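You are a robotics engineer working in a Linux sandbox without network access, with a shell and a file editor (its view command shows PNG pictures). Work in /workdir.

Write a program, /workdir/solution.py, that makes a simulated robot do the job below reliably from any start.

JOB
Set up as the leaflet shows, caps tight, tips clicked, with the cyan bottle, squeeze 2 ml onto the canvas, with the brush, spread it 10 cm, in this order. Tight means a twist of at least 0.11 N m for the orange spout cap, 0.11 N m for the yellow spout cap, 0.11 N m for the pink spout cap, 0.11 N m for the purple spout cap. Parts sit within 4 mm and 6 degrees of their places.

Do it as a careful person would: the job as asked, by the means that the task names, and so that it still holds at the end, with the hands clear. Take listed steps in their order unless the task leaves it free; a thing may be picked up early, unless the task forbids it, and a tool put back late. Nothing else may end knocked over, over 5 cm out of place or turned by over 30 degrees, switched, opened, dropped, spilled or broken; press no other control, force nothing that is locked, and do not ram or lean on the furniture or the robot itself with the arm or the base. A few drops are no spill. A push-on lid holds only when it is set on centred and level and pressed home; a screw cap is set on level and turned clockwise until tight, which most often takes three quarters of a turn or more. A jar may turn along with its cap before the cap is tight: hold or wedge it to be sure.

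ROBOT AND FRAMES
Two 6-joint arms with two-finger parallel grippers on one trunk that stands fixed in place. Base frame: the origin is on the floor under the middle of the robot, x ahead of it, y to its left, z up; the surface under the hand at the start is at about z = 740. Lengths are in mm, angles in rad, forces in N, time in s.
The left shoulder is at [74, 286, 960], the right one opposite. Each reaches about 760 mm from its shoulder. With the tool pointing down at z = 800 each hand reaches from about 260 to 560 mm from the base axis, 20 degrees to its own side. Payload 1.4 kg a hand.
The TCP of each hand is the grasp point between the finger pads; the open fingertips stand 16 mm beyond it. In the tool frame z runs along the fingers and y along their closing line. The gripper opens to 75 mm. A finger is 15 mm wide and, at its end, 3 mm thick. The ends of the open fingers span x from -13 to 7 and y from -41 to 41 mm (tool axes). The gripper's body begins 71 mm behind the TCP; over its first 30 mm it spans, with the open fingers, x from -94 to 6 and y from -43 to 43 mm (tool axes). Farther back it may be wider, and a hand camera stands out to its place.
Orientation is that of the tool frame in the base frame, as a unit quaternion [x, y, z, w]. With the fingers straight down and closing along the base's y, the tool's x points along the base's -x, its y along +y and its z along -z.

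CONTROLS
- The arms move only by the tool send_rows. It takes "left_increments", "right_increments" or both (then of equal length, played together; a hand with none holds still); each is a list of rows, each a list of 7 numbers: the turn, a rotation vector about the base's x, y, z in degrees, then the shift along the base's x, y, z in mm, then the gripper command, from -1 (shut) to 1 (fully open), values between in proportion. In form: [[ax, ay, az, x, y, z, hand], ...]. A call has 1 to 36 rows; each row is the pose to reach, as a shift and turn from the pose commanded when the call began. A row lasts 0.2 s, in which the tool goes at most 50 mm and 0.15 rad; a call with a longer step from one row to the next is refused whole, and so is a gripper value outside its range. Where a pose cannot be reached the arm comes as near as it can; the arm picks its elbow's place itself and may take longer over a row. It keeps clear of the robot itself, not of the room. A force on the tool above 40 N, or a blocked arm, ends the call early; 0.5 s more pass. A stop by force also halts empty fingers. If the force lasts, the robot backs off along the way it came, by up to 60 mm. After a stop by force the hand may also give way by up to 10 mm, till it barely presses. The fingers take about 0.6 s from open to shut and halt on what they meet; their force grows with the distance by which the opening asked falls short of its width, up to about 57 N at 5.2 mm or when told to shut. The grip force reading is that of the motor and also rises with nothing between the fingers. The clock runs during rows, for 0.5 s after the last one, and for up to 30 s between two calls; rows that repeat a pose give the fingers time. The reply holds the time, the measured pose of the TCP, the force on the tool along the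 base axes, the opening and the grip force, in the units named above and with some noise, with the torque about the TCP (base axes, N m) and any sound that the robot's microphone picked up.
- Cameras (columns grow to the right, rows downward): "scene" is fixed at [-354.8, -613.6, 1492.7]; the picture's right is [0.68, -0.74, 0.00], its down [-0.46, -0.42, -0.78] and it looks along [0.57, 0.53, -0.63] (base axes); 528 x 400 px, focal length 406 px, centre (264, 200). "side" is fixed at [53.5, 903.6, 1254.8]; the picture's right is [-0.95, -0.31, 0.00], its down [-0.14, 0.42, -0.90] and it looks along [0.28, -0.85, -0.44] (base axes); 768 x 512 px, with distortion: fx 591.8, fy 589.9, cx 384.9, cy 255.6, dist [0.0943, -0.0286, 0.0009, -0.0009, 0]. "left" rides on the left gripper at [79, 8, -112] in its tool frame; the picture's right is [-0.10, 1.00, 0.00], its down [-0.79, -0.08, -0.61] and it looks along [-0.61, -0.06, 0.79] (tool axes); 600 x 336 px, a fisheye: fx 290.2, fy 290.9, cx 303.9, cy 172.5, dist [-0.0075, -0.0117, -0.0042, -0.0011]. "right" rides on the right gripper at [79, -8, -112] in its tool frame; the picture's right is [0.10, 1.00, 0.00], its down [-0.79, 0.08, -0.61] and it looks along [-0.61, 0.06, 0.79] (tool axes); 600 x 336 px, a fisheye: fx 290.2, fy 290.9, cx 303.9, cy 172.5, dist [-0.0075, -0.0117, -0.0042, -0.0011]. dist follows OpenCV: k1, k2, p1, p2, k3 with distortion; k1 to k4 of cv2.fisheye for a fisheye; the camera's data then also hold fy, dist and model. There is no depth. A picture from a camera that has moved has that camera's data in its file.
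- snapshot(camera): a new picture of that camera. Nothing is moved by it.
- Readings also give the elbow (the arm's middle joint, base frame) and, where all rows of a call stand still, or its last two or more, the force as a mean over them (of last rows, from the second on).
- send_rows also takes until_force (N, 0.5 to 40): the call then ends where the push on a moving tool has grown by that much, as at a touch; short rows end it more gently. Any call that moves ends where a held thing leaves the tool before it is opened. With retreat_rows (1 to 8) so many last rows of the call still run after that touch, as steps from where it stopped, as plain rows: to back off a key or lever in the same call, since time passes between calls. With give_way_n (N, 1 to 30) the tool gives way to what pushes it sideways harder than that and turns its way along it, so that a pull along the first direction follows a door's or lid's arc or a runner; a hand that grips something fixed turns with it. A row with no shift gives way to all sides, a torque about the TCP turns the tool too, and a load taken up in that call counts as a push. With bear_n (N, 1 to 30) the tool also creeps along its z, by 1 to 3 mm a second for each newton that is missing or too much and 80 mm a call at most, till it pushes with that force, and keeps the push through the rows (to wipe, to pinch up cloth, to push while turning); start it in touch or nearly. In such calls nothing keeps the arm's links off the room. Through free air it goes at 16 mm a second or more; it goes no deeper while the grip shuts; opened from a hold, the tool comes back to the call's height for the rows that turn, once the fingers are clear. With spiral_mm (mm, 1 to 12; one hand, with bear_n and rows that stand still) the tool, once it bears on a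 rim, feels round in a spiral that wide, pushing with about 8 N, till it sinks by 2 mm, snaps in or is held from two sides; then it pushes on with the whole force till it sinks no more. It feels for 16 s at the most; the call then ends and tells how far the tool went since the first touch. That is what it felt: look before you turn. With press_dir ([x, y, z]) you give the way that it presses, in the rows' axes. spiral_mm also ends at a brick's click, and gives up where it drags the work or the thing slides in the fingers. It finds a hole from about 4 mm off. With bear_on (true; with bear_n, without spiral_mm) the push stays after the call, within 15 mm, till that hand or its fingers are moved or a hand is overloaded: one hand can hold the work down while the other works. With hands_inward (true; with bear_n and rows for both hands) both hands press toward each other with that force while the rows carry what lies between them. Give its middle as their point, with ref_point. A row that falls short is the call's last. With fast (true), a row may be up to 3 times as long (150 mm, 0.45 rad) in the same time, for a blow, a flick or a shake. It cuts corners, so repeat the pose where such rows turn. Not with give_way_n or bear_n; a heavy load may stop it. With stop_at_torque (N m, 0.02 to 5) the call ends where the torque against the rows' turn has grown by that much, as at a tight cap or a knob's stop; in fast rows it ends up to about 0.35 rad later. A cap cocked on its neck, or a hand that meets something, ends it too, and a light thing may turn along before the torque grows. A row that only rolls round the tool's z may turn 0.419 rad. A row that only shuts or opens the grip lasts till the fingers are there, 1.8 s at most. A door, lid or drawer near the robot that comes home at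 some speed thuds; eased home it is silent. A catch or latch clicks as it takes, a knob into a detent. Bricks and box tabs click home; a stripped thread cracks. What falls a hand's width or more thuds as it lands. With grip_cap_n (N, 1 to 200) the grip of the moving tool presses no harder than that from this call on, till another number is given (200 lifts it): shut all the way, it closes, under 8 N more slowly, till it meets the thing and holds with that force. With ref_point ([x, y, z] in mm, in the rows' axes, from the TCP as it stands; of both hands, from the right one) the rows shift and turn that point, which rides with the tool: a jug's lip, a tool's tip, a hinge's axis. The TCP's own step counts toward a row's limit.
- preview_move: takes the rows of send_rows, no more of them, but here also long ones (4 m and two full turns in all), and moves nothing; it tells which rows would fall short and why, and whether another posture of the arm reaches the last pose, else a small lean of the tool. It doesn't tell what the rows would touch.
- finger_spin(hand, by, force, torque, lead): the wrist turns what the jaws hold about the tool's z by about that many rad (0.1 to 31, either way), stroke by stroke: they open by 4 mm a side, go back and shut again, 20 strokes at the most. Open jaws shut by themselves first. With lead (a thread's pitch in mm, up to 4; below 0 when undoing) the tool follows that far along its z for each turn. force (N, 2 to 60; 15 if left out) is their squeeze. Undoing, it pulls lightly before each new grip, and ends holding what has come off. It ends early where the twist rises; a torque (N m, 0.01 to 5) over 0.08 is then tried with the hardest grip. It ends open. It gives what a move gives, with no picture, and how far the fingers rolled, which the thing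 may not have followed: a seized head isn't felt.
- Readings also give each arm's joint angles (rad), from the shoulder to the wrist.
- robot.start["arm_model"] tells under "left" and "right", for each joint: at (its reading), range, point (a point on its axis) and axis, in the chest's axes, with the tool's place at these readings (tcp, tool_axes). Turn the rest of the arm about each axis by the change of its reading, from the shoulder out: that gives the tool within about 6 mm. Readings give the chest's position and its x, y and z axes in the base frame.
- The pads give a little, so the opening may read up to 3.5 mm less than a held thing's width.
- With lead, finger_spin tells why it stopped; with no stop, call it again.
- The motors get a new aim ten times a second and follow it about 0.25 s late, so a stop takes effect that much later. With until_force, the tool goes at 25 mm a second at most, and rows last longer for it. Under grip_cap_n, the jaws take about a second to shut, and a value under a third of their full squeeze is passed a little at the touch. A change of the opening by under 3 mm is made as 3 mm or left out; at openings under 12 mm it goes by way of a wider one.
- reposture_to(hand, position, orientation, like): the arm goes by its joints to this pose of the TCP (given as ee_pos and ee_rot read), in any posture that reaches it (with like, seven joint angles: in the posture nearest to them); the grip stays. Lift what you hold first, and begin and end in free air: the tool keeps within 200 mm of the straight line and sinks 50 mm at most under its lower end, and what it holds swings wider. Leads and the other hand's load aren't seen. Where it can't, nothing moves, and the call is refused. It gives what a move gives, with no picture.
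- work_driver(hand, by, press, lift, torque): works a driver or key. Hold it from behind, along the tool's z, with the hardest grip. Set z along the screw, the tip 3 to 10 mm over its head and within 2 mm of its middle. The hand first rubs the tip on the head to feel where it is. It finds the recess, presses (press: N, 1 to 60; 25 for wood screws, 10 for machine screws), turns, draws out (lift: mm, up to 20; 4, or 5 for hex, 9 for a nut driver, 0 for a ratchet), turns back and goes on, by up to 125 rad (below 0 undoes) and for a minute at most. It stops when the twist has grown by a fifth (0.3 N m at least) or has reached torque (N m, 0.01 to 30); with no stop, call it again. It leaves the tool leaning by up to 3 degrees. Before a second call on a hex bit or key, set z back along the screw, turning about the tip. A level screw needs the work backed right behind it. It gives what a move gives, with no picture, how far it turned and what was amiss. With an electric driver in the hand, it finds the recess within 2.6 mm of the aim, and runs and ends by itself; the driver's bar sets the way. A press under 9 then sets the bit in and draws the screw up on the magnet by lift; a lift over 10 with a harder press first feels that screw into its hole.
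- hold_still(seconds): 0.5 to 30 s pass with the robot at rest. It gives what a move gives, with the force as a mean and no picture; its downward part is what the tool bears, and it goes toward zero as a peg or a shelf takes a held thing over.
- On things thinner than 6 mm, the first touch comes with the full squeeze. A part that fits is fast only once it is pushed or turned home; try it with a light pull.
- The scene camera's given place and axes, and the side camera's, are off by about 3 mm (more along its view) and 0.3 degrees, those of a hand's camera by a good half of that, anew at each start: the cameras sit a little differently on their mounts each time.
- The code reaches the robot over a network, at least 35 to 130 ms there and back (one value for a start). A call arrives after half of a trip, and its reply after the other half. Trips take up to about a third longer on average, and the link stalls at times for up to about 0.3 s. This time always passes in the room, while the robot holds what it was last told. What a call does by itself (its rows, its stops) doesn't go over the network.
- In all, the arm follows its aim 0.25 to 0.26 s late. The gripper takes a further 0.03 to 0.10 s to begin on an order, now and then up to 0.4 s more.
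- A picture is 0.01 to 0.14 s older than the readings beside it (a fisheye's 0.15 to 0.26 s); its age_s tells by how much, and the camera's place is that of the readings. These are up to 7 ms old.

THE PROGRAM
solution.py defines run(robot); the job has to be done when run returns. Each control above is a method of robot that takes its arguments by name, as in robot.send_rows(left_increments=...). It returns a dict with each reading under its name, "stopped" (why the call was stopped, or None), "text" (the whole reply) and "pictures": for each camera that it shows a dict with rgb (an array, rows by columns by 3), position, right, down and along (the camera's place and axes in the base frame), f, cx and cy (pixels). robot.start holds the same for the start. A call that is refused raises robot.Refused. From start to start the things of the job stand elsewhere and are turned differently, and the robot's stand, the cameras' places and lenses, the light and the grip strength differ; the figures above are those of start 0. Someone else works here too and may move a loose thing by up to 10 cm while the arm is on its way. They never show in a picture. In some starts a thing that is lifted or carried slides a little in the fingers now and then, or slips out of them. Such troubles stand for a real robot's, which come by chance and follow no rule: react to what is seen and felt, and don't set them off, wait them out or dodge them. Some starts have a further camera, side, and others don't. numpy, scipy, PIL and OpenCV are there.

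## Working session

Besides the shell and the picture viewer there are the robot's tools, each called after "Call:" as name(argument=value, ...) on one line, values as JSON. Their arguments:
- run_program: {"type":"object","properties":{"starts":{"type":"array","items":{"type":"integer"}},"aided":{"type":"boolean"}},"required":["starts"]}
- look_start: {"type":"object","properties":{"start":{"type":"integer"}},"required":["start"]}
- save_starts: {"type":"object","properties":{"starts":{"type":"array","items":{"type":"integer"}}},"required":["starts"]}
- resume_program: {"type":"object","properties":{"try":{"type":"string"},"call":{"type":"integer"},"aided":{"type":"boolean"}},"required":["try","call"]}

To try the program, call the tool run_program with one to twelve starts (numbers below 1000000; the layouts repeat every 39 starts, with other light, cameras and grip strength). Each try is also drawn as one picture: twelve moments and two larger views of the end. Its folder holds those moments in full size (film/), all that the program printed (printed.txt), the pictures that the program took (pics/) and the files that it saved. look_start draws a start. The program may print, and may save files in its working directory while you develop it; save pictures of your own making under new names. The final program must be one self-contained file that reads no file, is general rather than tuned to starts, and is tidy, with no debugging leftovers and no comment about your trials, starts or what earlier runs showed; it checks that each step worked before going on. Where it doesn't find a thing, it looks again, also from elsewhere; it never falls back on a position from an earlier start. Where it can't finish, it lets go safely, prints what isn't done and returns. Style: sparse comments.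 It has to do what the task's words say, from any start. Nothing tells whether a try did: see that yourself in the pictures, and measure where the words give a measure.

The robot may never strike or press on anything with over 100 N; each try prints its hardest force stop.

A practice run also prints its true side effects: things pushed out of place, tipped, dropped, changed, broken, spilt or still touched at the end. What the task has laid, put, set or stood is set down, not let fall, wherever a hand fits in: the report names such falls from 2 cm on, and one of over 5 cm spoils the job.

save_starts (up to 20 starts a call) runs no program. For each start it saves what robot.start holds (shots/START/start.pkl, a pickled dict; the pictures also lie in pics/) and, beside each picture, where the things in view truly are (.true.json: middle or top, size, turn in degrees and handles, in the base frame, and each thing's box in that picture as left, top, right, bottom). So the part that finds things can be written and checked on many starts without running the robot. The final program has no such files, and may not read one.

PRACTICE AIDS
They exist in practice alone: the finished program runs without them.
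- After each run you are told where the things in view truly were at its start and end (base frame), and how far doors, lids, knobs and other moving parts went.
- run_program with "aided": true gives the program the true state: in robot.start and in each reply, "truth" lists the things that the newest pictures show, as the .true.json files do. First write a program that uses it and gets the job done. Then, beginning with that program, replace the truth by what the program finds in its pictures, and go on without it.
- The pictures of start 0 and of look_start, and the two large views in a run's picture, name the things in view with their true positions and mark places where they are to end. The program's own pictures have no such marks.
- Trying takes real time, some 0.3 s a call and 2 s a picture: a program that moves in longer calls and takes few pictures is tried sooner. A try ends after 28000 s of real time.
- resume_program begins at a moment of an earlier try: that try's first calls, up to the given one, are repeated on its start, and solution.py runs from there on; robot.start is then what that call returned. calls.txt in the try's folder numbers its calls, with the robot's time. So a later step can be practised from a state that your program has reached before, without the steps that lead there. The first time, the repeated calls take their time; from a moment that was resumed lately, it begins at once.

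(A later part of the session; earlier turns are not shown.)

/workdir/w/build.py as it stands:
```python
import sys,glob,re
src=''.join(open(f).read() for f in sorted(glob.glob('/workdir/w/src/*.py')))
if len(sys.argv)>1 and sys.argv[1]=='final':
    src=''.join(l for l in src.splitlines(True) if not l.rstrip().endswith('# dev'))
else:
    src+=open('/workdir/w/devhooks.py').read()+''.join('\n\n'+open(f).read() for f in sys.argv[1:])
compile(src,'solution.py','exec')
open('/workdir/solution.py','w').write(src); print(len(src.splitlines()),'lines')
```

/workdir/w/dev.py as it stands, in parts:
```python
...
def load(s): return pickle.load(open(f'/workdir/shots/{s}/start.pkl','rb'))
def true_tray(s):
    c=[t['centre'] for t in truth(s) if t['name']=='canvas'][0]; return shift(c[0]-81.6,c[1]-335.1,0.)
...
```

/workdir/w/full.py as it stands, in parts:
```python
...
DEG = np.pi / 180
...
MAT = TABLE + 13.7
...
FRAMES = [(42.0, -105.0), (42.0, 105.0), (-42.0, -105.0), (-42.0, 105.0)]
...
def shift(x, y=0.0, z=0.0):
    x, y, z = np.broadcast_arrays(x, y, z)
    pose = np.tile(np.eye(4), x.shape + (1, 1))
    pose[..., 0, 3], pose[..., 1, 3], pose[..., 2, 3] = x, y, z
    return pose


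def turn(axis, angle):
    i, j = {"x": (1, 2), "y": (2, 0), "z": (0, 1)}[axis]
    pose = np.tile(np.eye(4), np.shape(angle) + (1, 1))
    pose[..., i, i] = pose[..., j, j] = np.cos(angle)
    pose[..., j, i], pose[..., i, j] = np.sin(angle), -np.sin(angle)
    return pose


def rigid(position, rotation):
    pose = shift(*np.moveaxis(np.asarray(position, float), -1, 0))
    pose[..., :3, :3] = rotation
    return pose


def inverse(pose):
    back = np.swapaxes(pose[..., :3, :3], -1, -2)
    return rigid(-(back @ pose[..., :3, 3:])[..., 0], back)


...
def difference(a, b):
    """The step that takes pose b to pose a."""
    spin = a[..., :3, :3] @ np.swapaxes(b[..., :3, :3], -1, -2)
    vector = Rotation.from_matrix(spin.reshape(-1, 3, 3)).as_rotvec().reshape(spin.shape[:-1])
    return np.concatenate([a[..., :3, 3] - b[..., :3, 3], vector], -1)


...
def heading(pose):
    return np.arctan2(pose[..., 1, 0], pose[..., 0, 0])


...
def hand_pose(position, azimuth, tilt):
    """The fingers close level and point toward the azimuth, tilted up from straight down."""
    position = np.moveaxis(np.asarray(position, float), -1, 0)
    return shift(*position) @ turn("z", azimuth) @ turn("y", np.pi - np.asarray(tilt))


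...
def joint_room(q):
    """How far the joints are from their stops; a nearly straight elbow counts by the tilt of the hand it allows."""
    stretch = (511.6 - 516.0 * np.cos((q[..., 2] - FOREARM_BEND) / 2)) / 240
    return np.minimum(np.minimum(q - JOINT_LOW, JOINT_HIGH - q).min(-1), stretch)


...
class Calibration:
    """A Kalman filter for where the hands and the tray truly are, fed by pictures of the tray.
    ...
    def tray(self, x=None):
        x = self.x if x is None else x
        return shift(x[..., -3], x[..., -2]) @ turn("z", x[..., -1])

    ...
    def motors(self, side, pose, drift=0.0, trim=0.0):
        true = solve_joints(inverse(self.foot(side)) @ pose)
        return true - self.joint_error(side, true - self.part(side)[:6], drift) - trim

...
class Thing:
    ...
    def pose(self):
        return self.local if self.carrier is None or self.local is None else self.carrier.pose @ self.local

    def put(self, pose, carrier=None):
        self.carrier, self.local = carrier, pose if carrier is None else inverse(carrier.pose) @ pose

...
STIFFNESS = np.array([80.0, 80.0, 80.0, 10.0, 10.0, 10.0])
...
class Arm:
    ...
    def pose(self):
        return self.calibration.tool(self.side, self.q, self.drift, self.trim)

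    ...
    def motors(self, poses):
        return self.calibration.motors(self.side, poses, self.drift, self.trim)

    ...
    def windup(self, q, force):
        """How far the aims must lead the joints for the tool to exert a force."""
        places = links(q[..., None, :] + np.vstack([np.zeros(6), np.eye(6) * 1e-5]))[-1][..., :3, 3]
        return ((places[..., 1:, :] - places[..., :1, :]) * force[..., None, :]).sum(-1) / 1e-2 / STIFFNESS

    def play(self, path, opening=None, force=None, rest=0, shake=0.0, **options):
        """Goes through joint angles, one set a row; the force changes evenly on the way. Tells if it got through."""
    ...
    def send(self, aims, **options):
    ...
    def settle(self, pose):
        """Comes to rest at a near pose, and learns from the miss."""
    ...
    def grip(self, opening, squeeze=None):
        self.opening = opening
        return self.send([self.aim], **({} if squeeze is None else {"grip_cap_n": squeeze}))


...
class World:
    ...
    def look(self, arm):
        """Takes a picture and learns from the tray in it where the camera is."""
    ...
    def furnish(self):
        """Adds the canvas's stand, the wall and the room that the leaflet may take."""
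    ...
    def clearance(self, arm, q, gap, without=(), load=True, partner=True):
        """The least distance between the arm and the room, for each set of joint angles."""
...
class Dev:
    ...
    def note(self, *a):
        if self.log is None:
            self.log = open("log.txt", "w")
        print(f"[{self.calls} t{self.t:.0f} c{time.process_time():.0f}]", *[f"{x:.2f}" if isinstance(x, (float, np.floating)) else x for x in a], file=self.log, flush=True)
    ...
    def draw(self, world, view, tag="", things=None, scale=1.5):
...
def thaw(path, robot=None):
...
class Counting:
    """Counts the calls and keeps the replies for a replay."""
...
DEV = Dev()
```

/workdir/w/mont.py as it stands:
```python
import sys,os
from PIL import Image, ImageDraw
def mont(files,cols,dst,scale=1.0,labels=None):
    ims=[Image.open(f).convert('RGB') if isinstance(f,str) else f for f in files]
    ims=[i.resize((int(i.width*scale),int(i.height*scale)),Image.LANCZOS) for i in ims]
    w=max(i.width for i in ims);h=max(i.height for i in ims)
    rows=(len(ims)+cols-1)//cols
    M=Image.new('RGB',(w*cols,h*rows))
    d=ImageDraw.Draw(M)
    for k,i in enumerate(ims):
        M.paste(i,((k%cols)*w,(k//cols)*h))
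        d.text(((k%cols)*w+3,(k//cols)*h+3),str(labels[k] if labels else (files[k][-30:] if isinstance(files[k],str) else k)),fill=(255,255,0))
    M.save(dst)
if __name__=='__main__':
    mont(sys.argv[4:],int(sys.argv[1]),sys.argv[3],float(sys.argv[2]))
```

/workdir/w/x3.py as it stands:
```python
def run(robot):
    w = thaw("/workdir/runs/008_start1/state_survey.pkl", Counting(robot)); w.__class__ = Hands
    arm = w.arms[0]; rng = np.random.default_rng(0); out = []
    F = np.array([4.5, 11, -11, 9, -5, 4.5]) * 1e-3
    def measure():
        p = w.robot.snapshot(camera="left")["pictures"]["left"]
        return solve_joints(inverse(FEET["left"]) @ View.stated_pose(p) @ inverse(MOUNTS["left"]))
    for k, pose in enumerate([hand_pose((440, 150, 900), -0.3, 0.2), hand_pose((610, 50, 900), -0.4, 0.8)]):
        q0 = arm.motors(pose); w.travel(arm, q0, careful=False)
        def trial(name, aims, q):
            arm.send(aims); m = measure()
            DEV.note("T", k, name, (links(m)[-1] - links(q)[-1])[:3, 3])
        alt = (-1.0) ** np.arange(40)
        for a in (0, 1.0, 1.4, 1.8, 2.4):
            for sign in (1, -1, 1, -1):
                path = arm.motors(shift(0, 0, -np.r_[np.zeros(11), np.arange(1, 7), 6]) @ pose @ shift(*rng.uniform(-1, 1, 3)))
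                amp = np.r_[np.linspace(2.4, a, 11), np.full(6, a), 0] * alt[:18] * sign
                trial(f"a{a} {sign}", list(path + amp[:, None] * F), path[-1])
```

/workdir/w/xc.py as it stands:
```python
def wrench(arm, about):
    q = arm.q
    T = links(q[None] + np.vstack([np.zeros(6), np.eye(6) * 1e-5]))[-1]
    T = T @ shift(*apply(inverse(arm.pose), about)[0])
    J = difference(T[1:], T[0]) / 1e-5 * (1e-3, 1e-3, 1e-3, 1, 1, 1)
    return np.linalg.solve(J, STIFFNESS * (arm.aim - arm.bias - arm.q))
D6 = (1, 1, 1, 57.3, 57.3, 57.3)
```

```bash
cd /workdir/w; cat >> xc.py <<'EOF'
def truth_of(w, *names, camera="right"):
    r = w.robot.snapshot(camera=camera)
    T = r.get("truth") or []
    if isinstance(T, dict): T = T.get("things", T)
    return [t for n in names for t in T if n in str(t.get("name"))] if names else T
EOF
cat > x7.py <<'EOF'
def run(robot):
    w = thaw("/workdir/runs/017_start1/state_s5.pkl", Counting(robot)); w.__class__ = Hands
    k = 2
    cap, bottle = w.caps[k], w.bottles[k]
    arm = w.arms[1]
    p = cap.pose
    base = rigid(bottle.pose[:3, 3], (turn("z", heading(p) + 24.7 * DEG))[:3, :3])
    hold = inverse(cap.local)
    az = arm.q[0]
    def tool(h, a=0.0, tilt=0.0):
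        b = shift(*base[:3, 3]) @ turn("z", az) @ turn("x", np.asarray(tilt) * DEG) @ turn("z", -az) @ shift(*-base[:3, 3])
        return b @ shift(0, 0, h) @ base @ turn("z", np.asarray(a) * DEG) @ hold
    def show(tag, a):
        d = difference(cap.pose, base) * D6
        dq = (arm.motors(tool(102, a - 0.5)) - arm.motors(tool(102, a + 0.5))) / DEG
        tau = STIFFNESS * (arm.aim - arm.q - arm.windup(arm.q, arm.force))
        DEV.note(tag, d, "tau", tau, "work %.3f" % (tau * dq)[[0, 4, 5]].sum())
    def rel(tag):
        try:
            T = truth_of(w, "pink bottle", "pink spout cap"); DEV.note("TRUTH", tag, T)
        except Exception as e: DEV.note("ERR", repr(e))
    def stroke(F, **opt):
        h = 96
        arm.grip(44)
        arm.play(arm.motors(tool(h, np.linspace(-10, 20, 6)[1:])), rest=1)
        arm.grip(0, 200)
        f = np.r_[np.linspace(0, 1, 7)[1:], np.ones(8), np.linspace(1, 0, 6)[1:]]
        a = np.r_[np.full(7, 20.), np.linspace(20, -10, 7)[1:], np.full(6, -10.)]
        q = arm.motors(tool(h - f * F / 5, a))
        ok = arm.send(list(q + arm.windup(q, np.outer(f, (0, 0, -F))) + arm.bias), **opt); arm.goal = q[-1] if ok else arm.q
        show(f"stroke {F} {opt}", -10); rel(F)
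    arm.grip(44)
    arm.settle(tool(96, -10))
    rel("start")
    stroke(12, stop_at_torque=0.3)
    stroke(16, stop_at_torque=0.1)
    stroke(16)
    stroke(22)
    stroke(22, stop_at_torque=0.1)
    for tilt in (7, 10):
        h = 96
        arm.grip(44)
        arm.play(arm.motors(tool(h, np.linspace(-10, 20, 6)[1:])), rest=1)
        arm.grip(0, 200)
        arm.play(arm.motors(tool(h - 1, 20., np.linspace(0, tilt, 6)[1:])), force=(0, 0, -5)); show(f"tilted {tilt}", 20)
        arm.play(arm.motors(tool(h - 1, np.linspace(20, 0, 6)[1:], tilt))); show(f"mid {tilt}", 0)
        view = w.look(arm); DEV.draw(w, view, "b", [bottle, cap])
        arm.play(arm.motors(tool(h, 0., np.linspace(tilt, 0, 6)[1:])), force=(0, 0, 0)); rel(f"tilt {tilt}")
EOF
python build.py xc.py x7.py
```

```text
1515 lines
```

Call:
resume_program(try="017_start1", call=363, aided=true)

```text
start 1: the program ran to its end; ended at 787 s after 44 calls; force stops 0; side effects: pour pink cap is still touched; picture: runs/020_start1/film.png
truly, at the start (base frame, mm): stool riser middle [427.0, 491.0, 770.0], turned -129.0 degrees; stool riser middle [424.0, 570.0, 770.0], turned 57.0 degrees; stool riser middle [367.0, 272.0, 770.0], turned 168.0 degrees; stool riser middle [440.0, 320.0, 770.0], turned 60.0 degrees; canvas middle [560.0, 385.0, 799.0], turned -90.0 degrees; short orange bottle middle [548.0, -437.0, 795.0], turned -68.0 degrees; short yellow bottle middle [400.0, -487.0, 795.0], turned -136.0 degrees; short pink bottle middle [364.0, -237.0, 795.0], turned -160.0 degrees; short purple bottle middle [344.0, -370.0, 795.0], turned -87.0 degrees; small drip cup middle [323.0, -457.0, 770.0], turned 76.0 degrees; orange spout cap middle [346.0, -111.0,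 760.0], turned -173.0 degrees; orange spout tip middle [419.0, -281.0, 749.0], turned 124.0 degrees; yellow spout cap middle [399.0, -161.0, 760.0], turned 172.0 degrees; yellow spout tip middle [659.0, -169.0, 749.0], turned 133.0 degrees; pink spout cap middle [503.0, -207.0, 760.0], turned 29.0 degrees; pink spout tip middle [625.0, -245.0, 749.0], turned -27.0 degrees
truly, at the end (base frame, mm): stool riser middle [438.0, -56.0, 788.0], turned 179.0 degrees; stool riser middle [437.0, 154.0, 784.0], turned 0.0 degrees; stool riser middle [521.0, -56.0, 784.0], turned 180.0 degrees; stool riser middle [521.0, 154.0, 784.0], turned 89.0 degrees; canvas middle [560.0, 385.0, 799.0], turned -90.0 degrees; short orange bottle middle [608.0, 186.0, 809.0], turned -19.0 degrees; short yellow bottle middle [608.0, 118.0, 809.0], turned -86.0 degrees; short pink bottle middle [609.0, 52.0, 810.0], turned -135.0 degrees; short purple bottle middle [608.0, -18.0, 809.0], turned -13.0 degrees; small drip cup middle [323.0, -457.0, 770.0], turned 76.0 degrees; orange spout cap middle [346.0, -111.0, 760.0], turned -173.0 degrees; orange spout tip middle [419.0, -281.0, 749.0], turned 124.0 degrees; yellow spout cap middle [399.0, -161.0, 760.0], turned 172.0 degrees; yellow spout tip middle [659.0, -169.0, 749.0], turned 133.0 degrees; pink spout cap middle [611.0, 55.0, 872.0], turned 25.0 degrees; pink spout tip middle [625.0, -245.0, 749.0], turned -27.0 degrees
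```

```bash
cd /workdir; grep -v "stops so far: [0-9]*'\]" runs/020_start1/log.txt | grep -E "mid|TEXT|TRUTH|ERR|stroke|tilted" | cut -c1-620
```

```text
[366 t726 c1] TRUTH start [{'name': 'short pink bottle', 'centre': [608.0, 49.0, 809.0], 'size': [44.0, 44.0, 110.0], 'yaw': -7.0, 'tilt': 0, 'foot_top_z': [754.0, 864.0]}, {'name': 'pink spout cap', 'centre': [608.0, 49.0, 871.0], 'size': [32.0, 32.0, 40.0], 'yaw': 175.0, 'tilt': 0, 'foot_top_z': [851.0, 891.0]}]
[370 t735 c1] stroke 12 {'stop_at_torque': 0.3} [  1.42   2.57 101.41   0.11  -0.36  -9.92] tau [-0.14 -0.53  1.51 -0.28  0.02 -0.02] work -0.059
[371 t735 c1] TRUTH 12 [{'name': 'short pink bottle', 'centre': [607.0, 50.0, 809.0], 'size': [44.0, 44.0, 110.0], 'yaw': -33.0, 'tilt': 0, 'foot_top_z': [754.0, 864.0]}, {'name': 'pink spout cap', 'centre': [608.0, 51.0, 871.0], 'size': [32.0, 32.0, 40.0], 'yaw': 145.0, 'tilt': 0, 'foot_top_z': [851.0, 891.0]}]
[375 t745 c1] stroke 16 {'stop_at_torque': 0.1} [ 1.66  2.28 99.43  0.04 -0.49 -9.72] tau [-0.08 -0.52  0.77 -0.17  0.    0.02] work 0.001
[376 t745 c1] TRUTH 16 [{'name': 'short pink bottle', 'centre': [609.0, 51.0, 809.0], 'size': [44.0, 44.0, 110.0], 'yaw': -57.0, 'tilt': 0, 'foot_top_z': [754.0, 864.0]}, {'name': 'pink spout cap', 'centre': [609.0, 51.0, 871.0], 'size': [32.0, 32.0, 40.0], 'yaw': 115.0, 'tilt': 0, 'foot_top_z': [851.0, 891.0]}]
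[380 t754 c1] stroke 16 {} [  1.46   0.84 101.79  -0.26  -0.89  -9.38] tau [-0.04  0.35 -0.35 -0.1   0.01  0.13] work 0.091
[381 t754 c1] TRUTH 16 [{'name': 'short pink bottle', 'centre': [608.0, 51.0, 809.0], 'size': [44.0, 44.0, 110.0], 'yaw': -84.0, 'tilt': 0, 'foot_top_z': [754.0, 864.0]}, {'name': 'pink spout cap', 'centre': [608.0, 51.0, 871.0], 'size': [32.0, 32.0, 40.0], 'yaw': 86.0, 'tilt': 0, 'foot_top_z': [851.0, 891.0]}]
[385 t762 c1]   TEXT ['stops so far: 5', 'stopped in row 14 (right hand): the arm was blocked; the commanded pose is now the measured one']
[385 t762 c1] stroke 22 {} [  0.33   2.88 100.59  -0.48  -0.97  -1.85] tau [0. 0. 0. 0. 0. 0.] work 0.000
[386 t762 c1] TRUTH 22 [{'name': 'short pink bottle', 'centre': [608.0, 51.0, 809.0], 'size': [44.0, 44.0, 110.0], 'yaw': -98.0, 'tilt': 1, 'foot_top_z': [754.0, 864.0]}, {'name': 'pink spout cap', 'centre': [608.0, 52.0, 871.0], 'size': [32.0, 32.0, 40.0], 'yaw': 64.0, 'tilt': 1, 'foot_top_z': [851.0, 892.0]}]
[390 t768 c1]   TEXT ['stops so far: 5', 'stopped in row 5 (right hand): the torque grew by the amount asked; the commanded pose is now the measured one']
[390 t768 c1] stroke 22 {'stop_at_torque': 0.1} [-4.08 -0.87 84.81 -0.73  2.23 20.2 ] tau [0. 0. 0. 0. 0. 0.] work 0.000
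[391 t768 c1] TRUTH 22 [{'name': 'short pink bottle', 'centre': [609.0, 52.0, 809.0], 'size': [44.0, 44.0, 110.0], 'yaw': -98.0, 'tilt': 1, 'foot_top_z': [754.0, 865.0]}, {'name': 'pink spout cap', 'centre': [609.0, 53.0, 872.0], 'size': [32.0, 32.0, 40.0], 'yaw': 63.0, 'tilt': 1, 'foot_top_z': [851.0, 892.0]}]
[395 t774 c1] tilted 7 [  1.61 -11.06  92.22   5.06   4.18  20.52] tau [-0.3   0.5  -0.24 -0.26  0.06  0.16] work 0.028
[396 t776 c1] mid 7 [ 1.45 -9.78 91.24  4.84  5.73  1.5 ] tau [-0.1  -0.28  1.07 -0.33 -0.2   0.19] work 0.304
[399 t777 c1] TRUTH tilt 7 [{'name': 'short pink bottle', 'centre': [609.0, 51.0, 809.0], 'size': [44.0, 44.0, 110.0], 'yaw': -117.0, 'tilt': 0, 'foot_top_z': [754.0, 864.0]}, {'name': 'pink spout cap', 'centre': [609.0, 51.0, 871.0], 'size': [32.0, 32.0, 40.0], 'yaw': 44.0, 'tilt': 0, 'foot_top_z': [851.0, 891.0]}]
[403 t784 c1] tilted 10 [  3.43 -13.14  92.85   7.15   5.32  20.84] tau [-0.76  0.76 -0.12 -0.33  0.12  0.25] work -0.035
[404 t785 c1] mid 10 [  6.53 -10.56  91.72   6.92   6.22   3.02] tau [-0.34 -0.39  0.83 -0.13 -0.26  0.45] work 0.524
[407 t787 c1] TRUTH tilt 10 [{'name': 'short pink bottle', 'centre': [609.0, 52.0, 810.0], 'size': [44.0, 44.0, 110.0], 'yaw': -135.0, 'tilt': 3, 'foot_top_z': [754.0, 866.0]}, {'name': 'pink spout cap', 'centre': [611.0, 55.0, 872.0], 'size': [32.0, 32.0, 40.0], 'yaw': 25.0, 'tilt': 3, 'foot_top_z': [851.0, 893.0]}]
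```

```bash
cd /workdir/w; cat t16.py | head -40; cat truth.py; python - <<'EOF'
from dev import *
for s in range(39):
    T=true_tray(s); print(s,T[:2,3],end=' | ')
EOF
```

```text
from dev import *
DEV.note=lambda *a:None
for s in (0,1,2,5,8,10):
    w=thaw(glob.glob(f'/workdir/runs/00[78]_start{s}/state_survey.pkl')[0]); w.__class__=Hands
    print(s,w.tray.pose[:2,3])
    def show(t,site):
        t0=time.time(); c,arm,hold,end=w.plan(t,site)
        print('  ',t.name,'%.1f'%c,arm and arm.side,'direct' if end is site else end.pose[:2,3].round(),arm and round(180-lean(hold)/DEG),'%.1fs'%(time.time()-t0))
        t.put(site.pose,site.carrier)
    for t,(x,y) in zip(w.risers,FRAMES): show(t,Site(w.tray,shift(x,y,MAT),6))
    w.canvas.put(w.tray.pose@shift(0,0,MAT+60),w.tray)
    for t,(x,y) in zip(w.bottles,HOLES): show(t,Site(w.tray,shift(x,y,MAT),24))
    for t,b in zip(w.caps,w.bottles): show(t,Site(b,shift(0,0,99),11))
    for t,b in zip(w.tips,w.caps): show(t,Site(b,shift(0,0,27),13))
    show(w.cup,Site(w.tray,shift(*HOLES[4],MAT),24))
import json,glob
import numpy as np
def truth(s):
    T={}
    for f in sorted(glob.glob(f'/workdir/shots/{s}/pics/*.true.json')):
        for t in json.load(open(f))['things']:
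            T[(t['name'],tuple(t['centre']))]=t
    return list(T.values())
if __name__=='__main__':
    import collections
    A=collections.defaultdict(list)
    for s in range(39):
        T=truth(s)
        for t in T: A[t['name']].append(t['centre']+t['size']+[t['yaw'],t['tilt']])
        print(s,len(T))
    for k,v in A.items():
        v=np.array(v); print(k,len(v),v.min(0),v.max(0))
    print([t for t in truth(1) if set(t)-{'name','centre','size','yaw','tilt','foot_top_z','box'}])
0 [378.4  -0.1] | 1 [478.4  49.9] | 2 [528.4  99.9] | 3 [478.4  49.9] | 4 [478.4  49.9] | 5 [528.4  49.9] | 6 [428.4  -0.1] | 7 [478.4  -0.1] | 8 [528.4  99.9] | 9 [478.4  -0.1] | 10 [528.4  -0.1] | 11 [428.4  49.9] | 12 [478.4  49.9] | 13 [428.4  -0.1] | 14 [478.4  49.9] | 15 [378.4  49.9] | 16 [428.4  99.9] | 17 [528.4  -0.1] | 18 [378.4  -0.1] | 19 [478.4  -0.1] | 20 [478.4  99.9] | 21 [428.4  99.9] | 22 [378.4  49.9] | 23 [528.4 -50.1] | 24 [528.4  49.9] | 25 [528.4  -0.1] | 26 [428.4  99.9] | 27 [378.4  99.9] | 28 [478.4  99.9] | 29 [478.4  49.9] | 30 [528.4  -0.1] | 31 [478.4  49.9] | 32 [528.4  49.9] | 33 [378.4  -0.1] | 34 [478.4  49.9] | 35 [428.4 -50.1] | 36 [428.4 149.9] | 37 [528.4  99.9] | 38 [528.4  99.9] | 
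```

```bash
cd /workdir/w; cat > t17.py <<'EOF'
from dev import *
DEV.note=lambda *a:None
def canvas_holds():
    rows=[]
    for inset in (-4,3,10):
        edges=[(-63.5+inset,y,0) for y in np.arange(-112,113,16)]+[(x,-127+inset,90) for x in np.arange(-48,49,16)]+[(x,127-inset,-90) for x in np.arange(-48,49,16)]
        rows+=[(x,y,a+s,r,inset) for x,y,a in edges for s in range(-60,61,10) for r in (90,-90)]
    x,y,a,r,inset=np.array(rows).T
    return hand_pose(np.c_[x,y,0*x+9],a*DEG,np.full(len(x),np.pi/2))@turn('z',r*DEG),np.array(rows)
H,rows=canvas_holds()
w=thaw('/workdir/runs/008_start1/state_survey.pkl'); w.__class__=Hands
for tx in (378,428,478,528):
  for ty in (-50,0,50,100,150):
    w.calibration=cal=Calibration(); cal.x[-3:]=tx,ty,0
    for a in w.arms: a.calibration=cal; a.trim=np.zeros(6); a.drift=np.zeros(6)
    w.tray.put(cal.tray())
    for t in w.things: t.local=None; t.lost=True
    w.canvas.put(shift(tx+81.6,ty+335.1,790)); w.canvas.lost=False
    w.furnish()
    for t,(x,y) in zip(w.risers,FRAMES): t.put(w.tray.pose@shift(x,y,MAT),w.tray); t.lost=False
    out=[]
    for arm in w.arms:
        res=[]
        for P in (w.canvas.pose,w.tray.pose@shift(0,0,MAT+60)):
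            T=P@H
            q=arm.motors(np.array([T@shift(0,0,-40),T,shift(0,0,35)@T,shift(0,0,35)@T@shift(0,0,-40)]))
            room=joint_room(q).min(0); good=room>0.05; cl=np.full(len(H),-99.)
            if good.any(): cl[good]=w.clearance(arm,q[:2,good].reshape(-1,6),34,(w.canvas,),False,False).reshape(2,-1).min(0)
            res.append((room,cl))
        ok=[(r>0.08)&(c>4) for r,c in res]; both=ok[0]&ok[1]
        s=f'{arm.side}: pick {ok[0].sum()} place {ok[1].sum()} both {both.sum()}'
        if both.any():
            sc=np.minimum(res[0][0],res[1][0]).clip(0,.25)*40+np.minimum(res[0][1],res[1][1]).clip(0,12)+rows[:,4]*.5; sc[~both]=-99; i=sc.argmax()
            s+=f' best {rows[i]} room {res[0][0][i]:.2f} {res[1][0][i]:.2f} cl {res[0][1][i]:.0f} {res[1][1][i]:.0f}'
        out.append(s)
    print(tx,ty,' | '.join(out))
EOF
python t17.py
```

```text
378 -50 left: pick 0 place 0 both 0 | right: pick 0 place 0 both 0
378 0 left: pick 0 place 0 both 0 | right: pick 0 place 0 both 0
378 50 left: pick 0 place 0 both 0 | right: pick 0 place 0 both 0
378 100 left: pick 0 place 0 both 0 | right: pick 0 place 0 both 0
378 150 left: pick 0 place 0 both 0 | right: pick 0 place 0 both 0
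428 -50 left: pick 4 place 0 both 0 | right: pick 1 place 0 both 0
428 0 left: pick 4 place 0 both 0 | right: pick 0 place 0 both 0
428 50 left: pick 7 place 0 both 0 | right: pick 0 place 0 both 0
428 100 left: pick 0 place 0 both 0 | right: pick 0 place 0 both 0
428 150 left: pick 0 place 0 both 0 | right: pick 0 place 0 both 0
478 -50 left: pick 19 place 0 both 0 | right: pick 1 place 0 both 0
478 0 left: pick 17 place 0 both 0 | right: pick 0 place 0 both 0
478 50 left: pick 18 place 0 both 0 | right: pick 0 place 0 both 0
478 100 left: pick 15 place 0 both 0 | right: pick 0 place 0 both 0
478 150 left: pick 12 place 0 both 0 | right: pick 0 place 5 both 0
528 -50 left: pick 42 place 33 both 0 | right: pick 0 place 2 both 0
528 0 left: pick 41 place 14 both 0 | right: pick 0 place 17 both 0
528 50 left: pick 38 place 2 both 0 | right: pick 0 place 38 both 0
528 100 left: pick 32 place 0 both 0 | right: pick 0 place 63 both 0
528 150 left: pick 26 place 0 both 0 | right: pick 0 place 108 both 0
```

```bash
cd /workdir/w; python - <<'EOF'
from dev import *
m=load(0)['arm_model']['left']
print({k:v for k,v in m.items() if k!='joints'}); 
for j in m.get('joints',[]): print(j)
EOF
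cat > t17.py <<'EOF'
from dev import *
DEV.note=lambda *a:None
def canvas_holds():
    rows=[]
    for inset in (-4,4):
        edges=[(s*(63.5-inset),y,90+s*90) for y in np.arange(-112,113,16) for s in (1,-1)]+[(x,s*(127-inset),-90*s) for x in np.arange(-50,51,20) for s in (1,-1)]
        rows+=[(x,y,a+s,r,inset) for x,y,a in edges for s in range(-60,61,5) for r in (90,-90)]
    return np.array(rows)
rows=canvas_holds(); x,y,a,r,inset=rows.T
def H(al): return hand_pose(np.c_[x,y,0*x+9],a*DEG,np.full(len(x),np.pi/2-al*DEG))@turn('z',r*DEG)
w=thaw('/workdir/runs/008_start1/state_survey.pkl'); w.__class__=Hands
for tx in (378,428,478,528):
  for ty in (-50,0,50,100,150):
    w.calibration=cal=Calibration(); cal.x[-3:]=tx,ty,0
    for arm in w.arms: arm.calibration=cal; arm.trim=np.zeros(6); arm.drift=np.zeros(6)
    w.tray.put(cal.tray())
    for t in w.things: t.local=None; t.lost=True
    w.canvas.put(shift(tx+81.6,ty+335.1,790)); w.canvas.lost=False
    w.furnish()
    for t,(fx,fy) in zip(w.risers,FRAMES): t.put(w.tray.pose@shift(fx,fy,MAT),w.tray); t.lost=False
    out=[]
    for arm in w.arms:
        res=[]
        for P in (w.canvas.pose,w.tray.pose@shift(0,0,MAT+60)):
            need=np.full(len(x),99.)
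            for al in (30,25,20,15,10,7,5,3,0):
                T=P@H(al)
                q=arm.motors(np.array([T@shift(0,0,-25),T,shift(0,0,25)@T]))
                room=joint_room(q).min(0); good=room>0.02; cl=np.full(len(x),-99.)
                if good.any(): cl[good]=w.clearance(arm,q[:2,good].reshape(-1,6),34,(w.canvas,),False,False).reshape(2,-1).min(0)
                need[cl>2]=al
            res.append(need)
        sc=res[0]+2*res[1]-inset*.1; i=sc.argmin()
        out.append(f'{arm.side}: pick {res[0].min():.0f} {rows[res[0].argmin()]} place {res[1].min():.0f} {rows[res[1].argmin()]} both {res[0][i]:.0f},{res[1][i]:.0f} {rows[i]}'.replace('.',''))
    print(tx,ty,' | '.join(out))
EOF
python t17.py
```

```text
{'at': [0.78557, 0.32882, 0.0, 1.5057, 1.29992, 1.57586, 0.78453], 'range': [[-2.58309, 3.01942], [-1.53589, 2.05949], [0.0, 0.0], [0.03491, 3.05433], [-1.53589, 1.53589], [0.03491, 3.10669], [-2.05949, 2.05949]], 'point': [[60.0, 300.0, -40.9], [74.1, 285.8, 0.0], [74.1, 285.8, 0.0], [134.4, 225.5, 249.9], [312.7, 47.2, 243.9], [341.0, 18.9, 170.2], [313.3, 46.8, 134.6]], 'axis': [[0.0, 0.0, -1.0], [0.7073, 0.7069, 0.0], [0.0, 0.0, 0.0], [0.7073, 0.7069, 0.0], [0.7073, 0.7069, 0.0], [0.7069, -0.7073, 0.0072], [-0.0086, 0.0015, 1.0]], 'slides': [False, False, False, False, False, False, False], 'tcp': [270.5, 46.6, 3.2], 'tool_axes': [[-1.0, 0.0011, -0.0086], [0.0011, 1.0, -0.0015], [0.0086, -0.0015, -1.0]]}
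378 -50 left: pick 3 [-10 131 -35 -90  -4] place 5 [-10 123 -85 -90   4] both 15,15 [-10 123 -60 -90   4] | right: pick 0 [-675  80   40   90   -4 ] place 5 [ -10 -123   70   90    4] both 30,7 [ -10 -123   90   90    4]
378 0 left: pick 0 [ 30 131 -35 -90  -4] place 7 [-10 123 -80 -90   4] both 10,20 [-10 123 -50 -90   4] | right: pick 3 [-675 -16   40   90   -4 ] place 5 [ -10 -131   75   90   -4] both 30,7 [  10 -131   80   90   -4]
378 50 left: pick 0 [ 30 131 -30 -90  -4] place 7 [-10 131 -95  90  -4] both 20,15 [ 10 123 -50 -90   4] | right: pick 3 [-675 -16   40   90   -4 ] place 3 [  10 -131   85   90   -4] both 25,30 [-595 -64   25   90    4 ]
378 100 left: pick 3 [-675 112  -15  -90   -4 ] place 3 [-10 131 -80  90  -4] both 10,20 [ 10 123 -35 -90   4] | right: pick 15 [-675 -96   55  -90   -4 ] place 3 [ -10 -131   90   90   -4] both 99,3 [ -10 -123   90   90    4]
378 150 left: pick 3 [-675  16  -20  -90   -4 ] place 3 [ 10 131 -70  90  -4] both 10,20 [-10 123 -30 -90   4] | right: pick 99 [  675 -112   120    90    -4 ] place 3 [ -10 -131   90   90   -4] both 99,3 [ -10 -123   90   90    4]
428 -50 left: pick 0 [ 10 131 -40 -90  -4] place 5 [ 10 131 -85  90  -4] both 15,10 [ 10 123 -60 -90   4] | right: pick 0 [-675 -32   15   90   -4 ] place 3 [  10 -131   70   90   -4] both 7,20 [-675  64   45   90   -4 ]
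428 0 left: pick 0 [-10 131 -35 -90  -4] place 7 [-10 131 -65 -90  -4] both 10,15 [-10 123 -50 -90   4] | right: pick 0 [-675 -32   15   90   -4 ] place 3 [ -10 -131   75   90   -4] both 7,20 [-675   0   25   90   -4 ]
428 50 left: pick 0 [-30 131 -30 -90  -4] place 5 [-10 131 -65 -90  -4] both 20,7 [-675  48   35   90   -4 ] | right: pick 3 [-675 -80   15   90   -4 ] place 3 [ -10 -131   80   90   -4] both 10,20 [-675 -48   25   90   -4 ]
428 100 left: pick 0 [ 10 131 -30 -90  -4] place 5 [-10 131 -60 -90  -4] both 20,7 [-675   0   35   90   -4 ] | right: pick 99 [  675 -112   120    90    -4 ] place 0 [  10 -131   90   90   -4] both 99,0 [  10 -131   90   90   -4]
428 150 left: pick 0 [-675  80  -20  -90   -4 ] place 3 [ 10 123 -55 -90   4] both 20,7 [-675 -48   35   90   -4 ] | right: pick 99 [  675 -112   120    90    -4 ] place 0 [ -10 -131   90   90   -4] both 99,0 [ -10 -123   90   90    4]
478 -50 left: pick 0 [-30 131 -40 -90  -4] place 3 [-10 131 -85  90  -4] both 10,7 [ 10 123 -55 -90   4] | right: pick 0 [ -675 -112     5   -90    -4 ] place 3 [ -10 -131   65   90   -4] both 0,20 [-675 -16   55  -90   -4 ]
478 0 left: pick 0 [-50 131 -35 -90  -4] place 3 [ 10 131 -80  90  -4] both 7,10 [ 10 123 -45 -90   4] | right: pick 3 [ -675 -112   -10    90    -4 ] place 0 [  10 -131   75   90   -4] both 3,20 [-675 -64   10   90   -4 ]
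478 50 left: pick 0 [-675  80  -35  -90   -4 ] place 3 [-595   0   20   90    4 ] both 0,15 [-10 123 -35 -90   4] | right: pick 15 [ -675 -112    35   -90    -4 ] place 0 [ -10 -131   85   90   -4] both 15,20 [-675 -80   55  -90   -4 ]
478 100 left: pick 0 [-675  32  -35  -90   -4 ] place 3 [-10 131 -60 -90  -4] both 0,15 [ 10 123 -35 -90   4] | right: pick 99 [  675 -112   120    90    -4 ] place 0 [ -10 -131   80   90   -4] both 99,0 [ -10 -123   80   90    4]
478 150 left: pick 0 [-675 -16  -35  -90   -4 ] place 3 [-675  16   30   90   -4 ] both 15,5 [-675  48   35   90   -4 ] | right: pick 99 [  675 -112   120    90    -4 ] place 0 [-675  48   25   90   -4 ] both 99,0 [-595  32   20   90    4 ]
528 -50 left: pick 0 [-675  16  -50  -90   -4 ] place 0 [-675 -80    5   90   -4 ] both 10,0 [-675 -64   15   90   -4 ] | right: pick 0 [-675 -32   15   90   -4 ] place 0 [-675 -16  -25  -90   -4 ] both 3,15 [-675 -32   60  -90   -4 ]
528 0 left: pick 0 [-675   0  -50  -90   -4 ] place 0 [-675 -80    5   90   -4 ] both 0,7 [ 10 131 -40 -90  -4] | right: pick 3 [-675 -96    5   90   -4 ] place 0 [-675 -64  -25  -90   -4 ] both 3,20 [-675 -80   15   90   -4 ]
528 50 left: pick 0 [-675 -32  -45  -90   -4 ] place 0 [-675 -80    5   90   -4 ] both 15,0 [-675 -64   15   90   -4 ] | right: pick 99 [  675 -112   120    90    -4 ] place 0 [-675 -64  -20  -90   -4 ] both 99,0 [-595 -64  -20  -90    4 ]
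528 100 left: pick 0 [-675 -48  -40  -90   -4 ] place 0 [-675 -64   15   90   -4 ] both 15,0 [-675 -64   20   90   -4 ] | right: pick 99 [  675 -112   120    90    -4 ] place 0 [-675 -64  -15  -90   -4 ] both 99,0 [-595 -64  -20  -90    4 ]
528 150 left: pick 0 [ -675 -112   -40   -90    -4 ] place 0 [-10 123 -60 -90   4] both 10,3 [-675  16   35   90   -4 ] | right: pick 99 [  675 -112   120    90    -4 ] place 0 [-675 -80   10  -90   -4 ] both 99,0 [-595 -80   10  -90    4 ]
```

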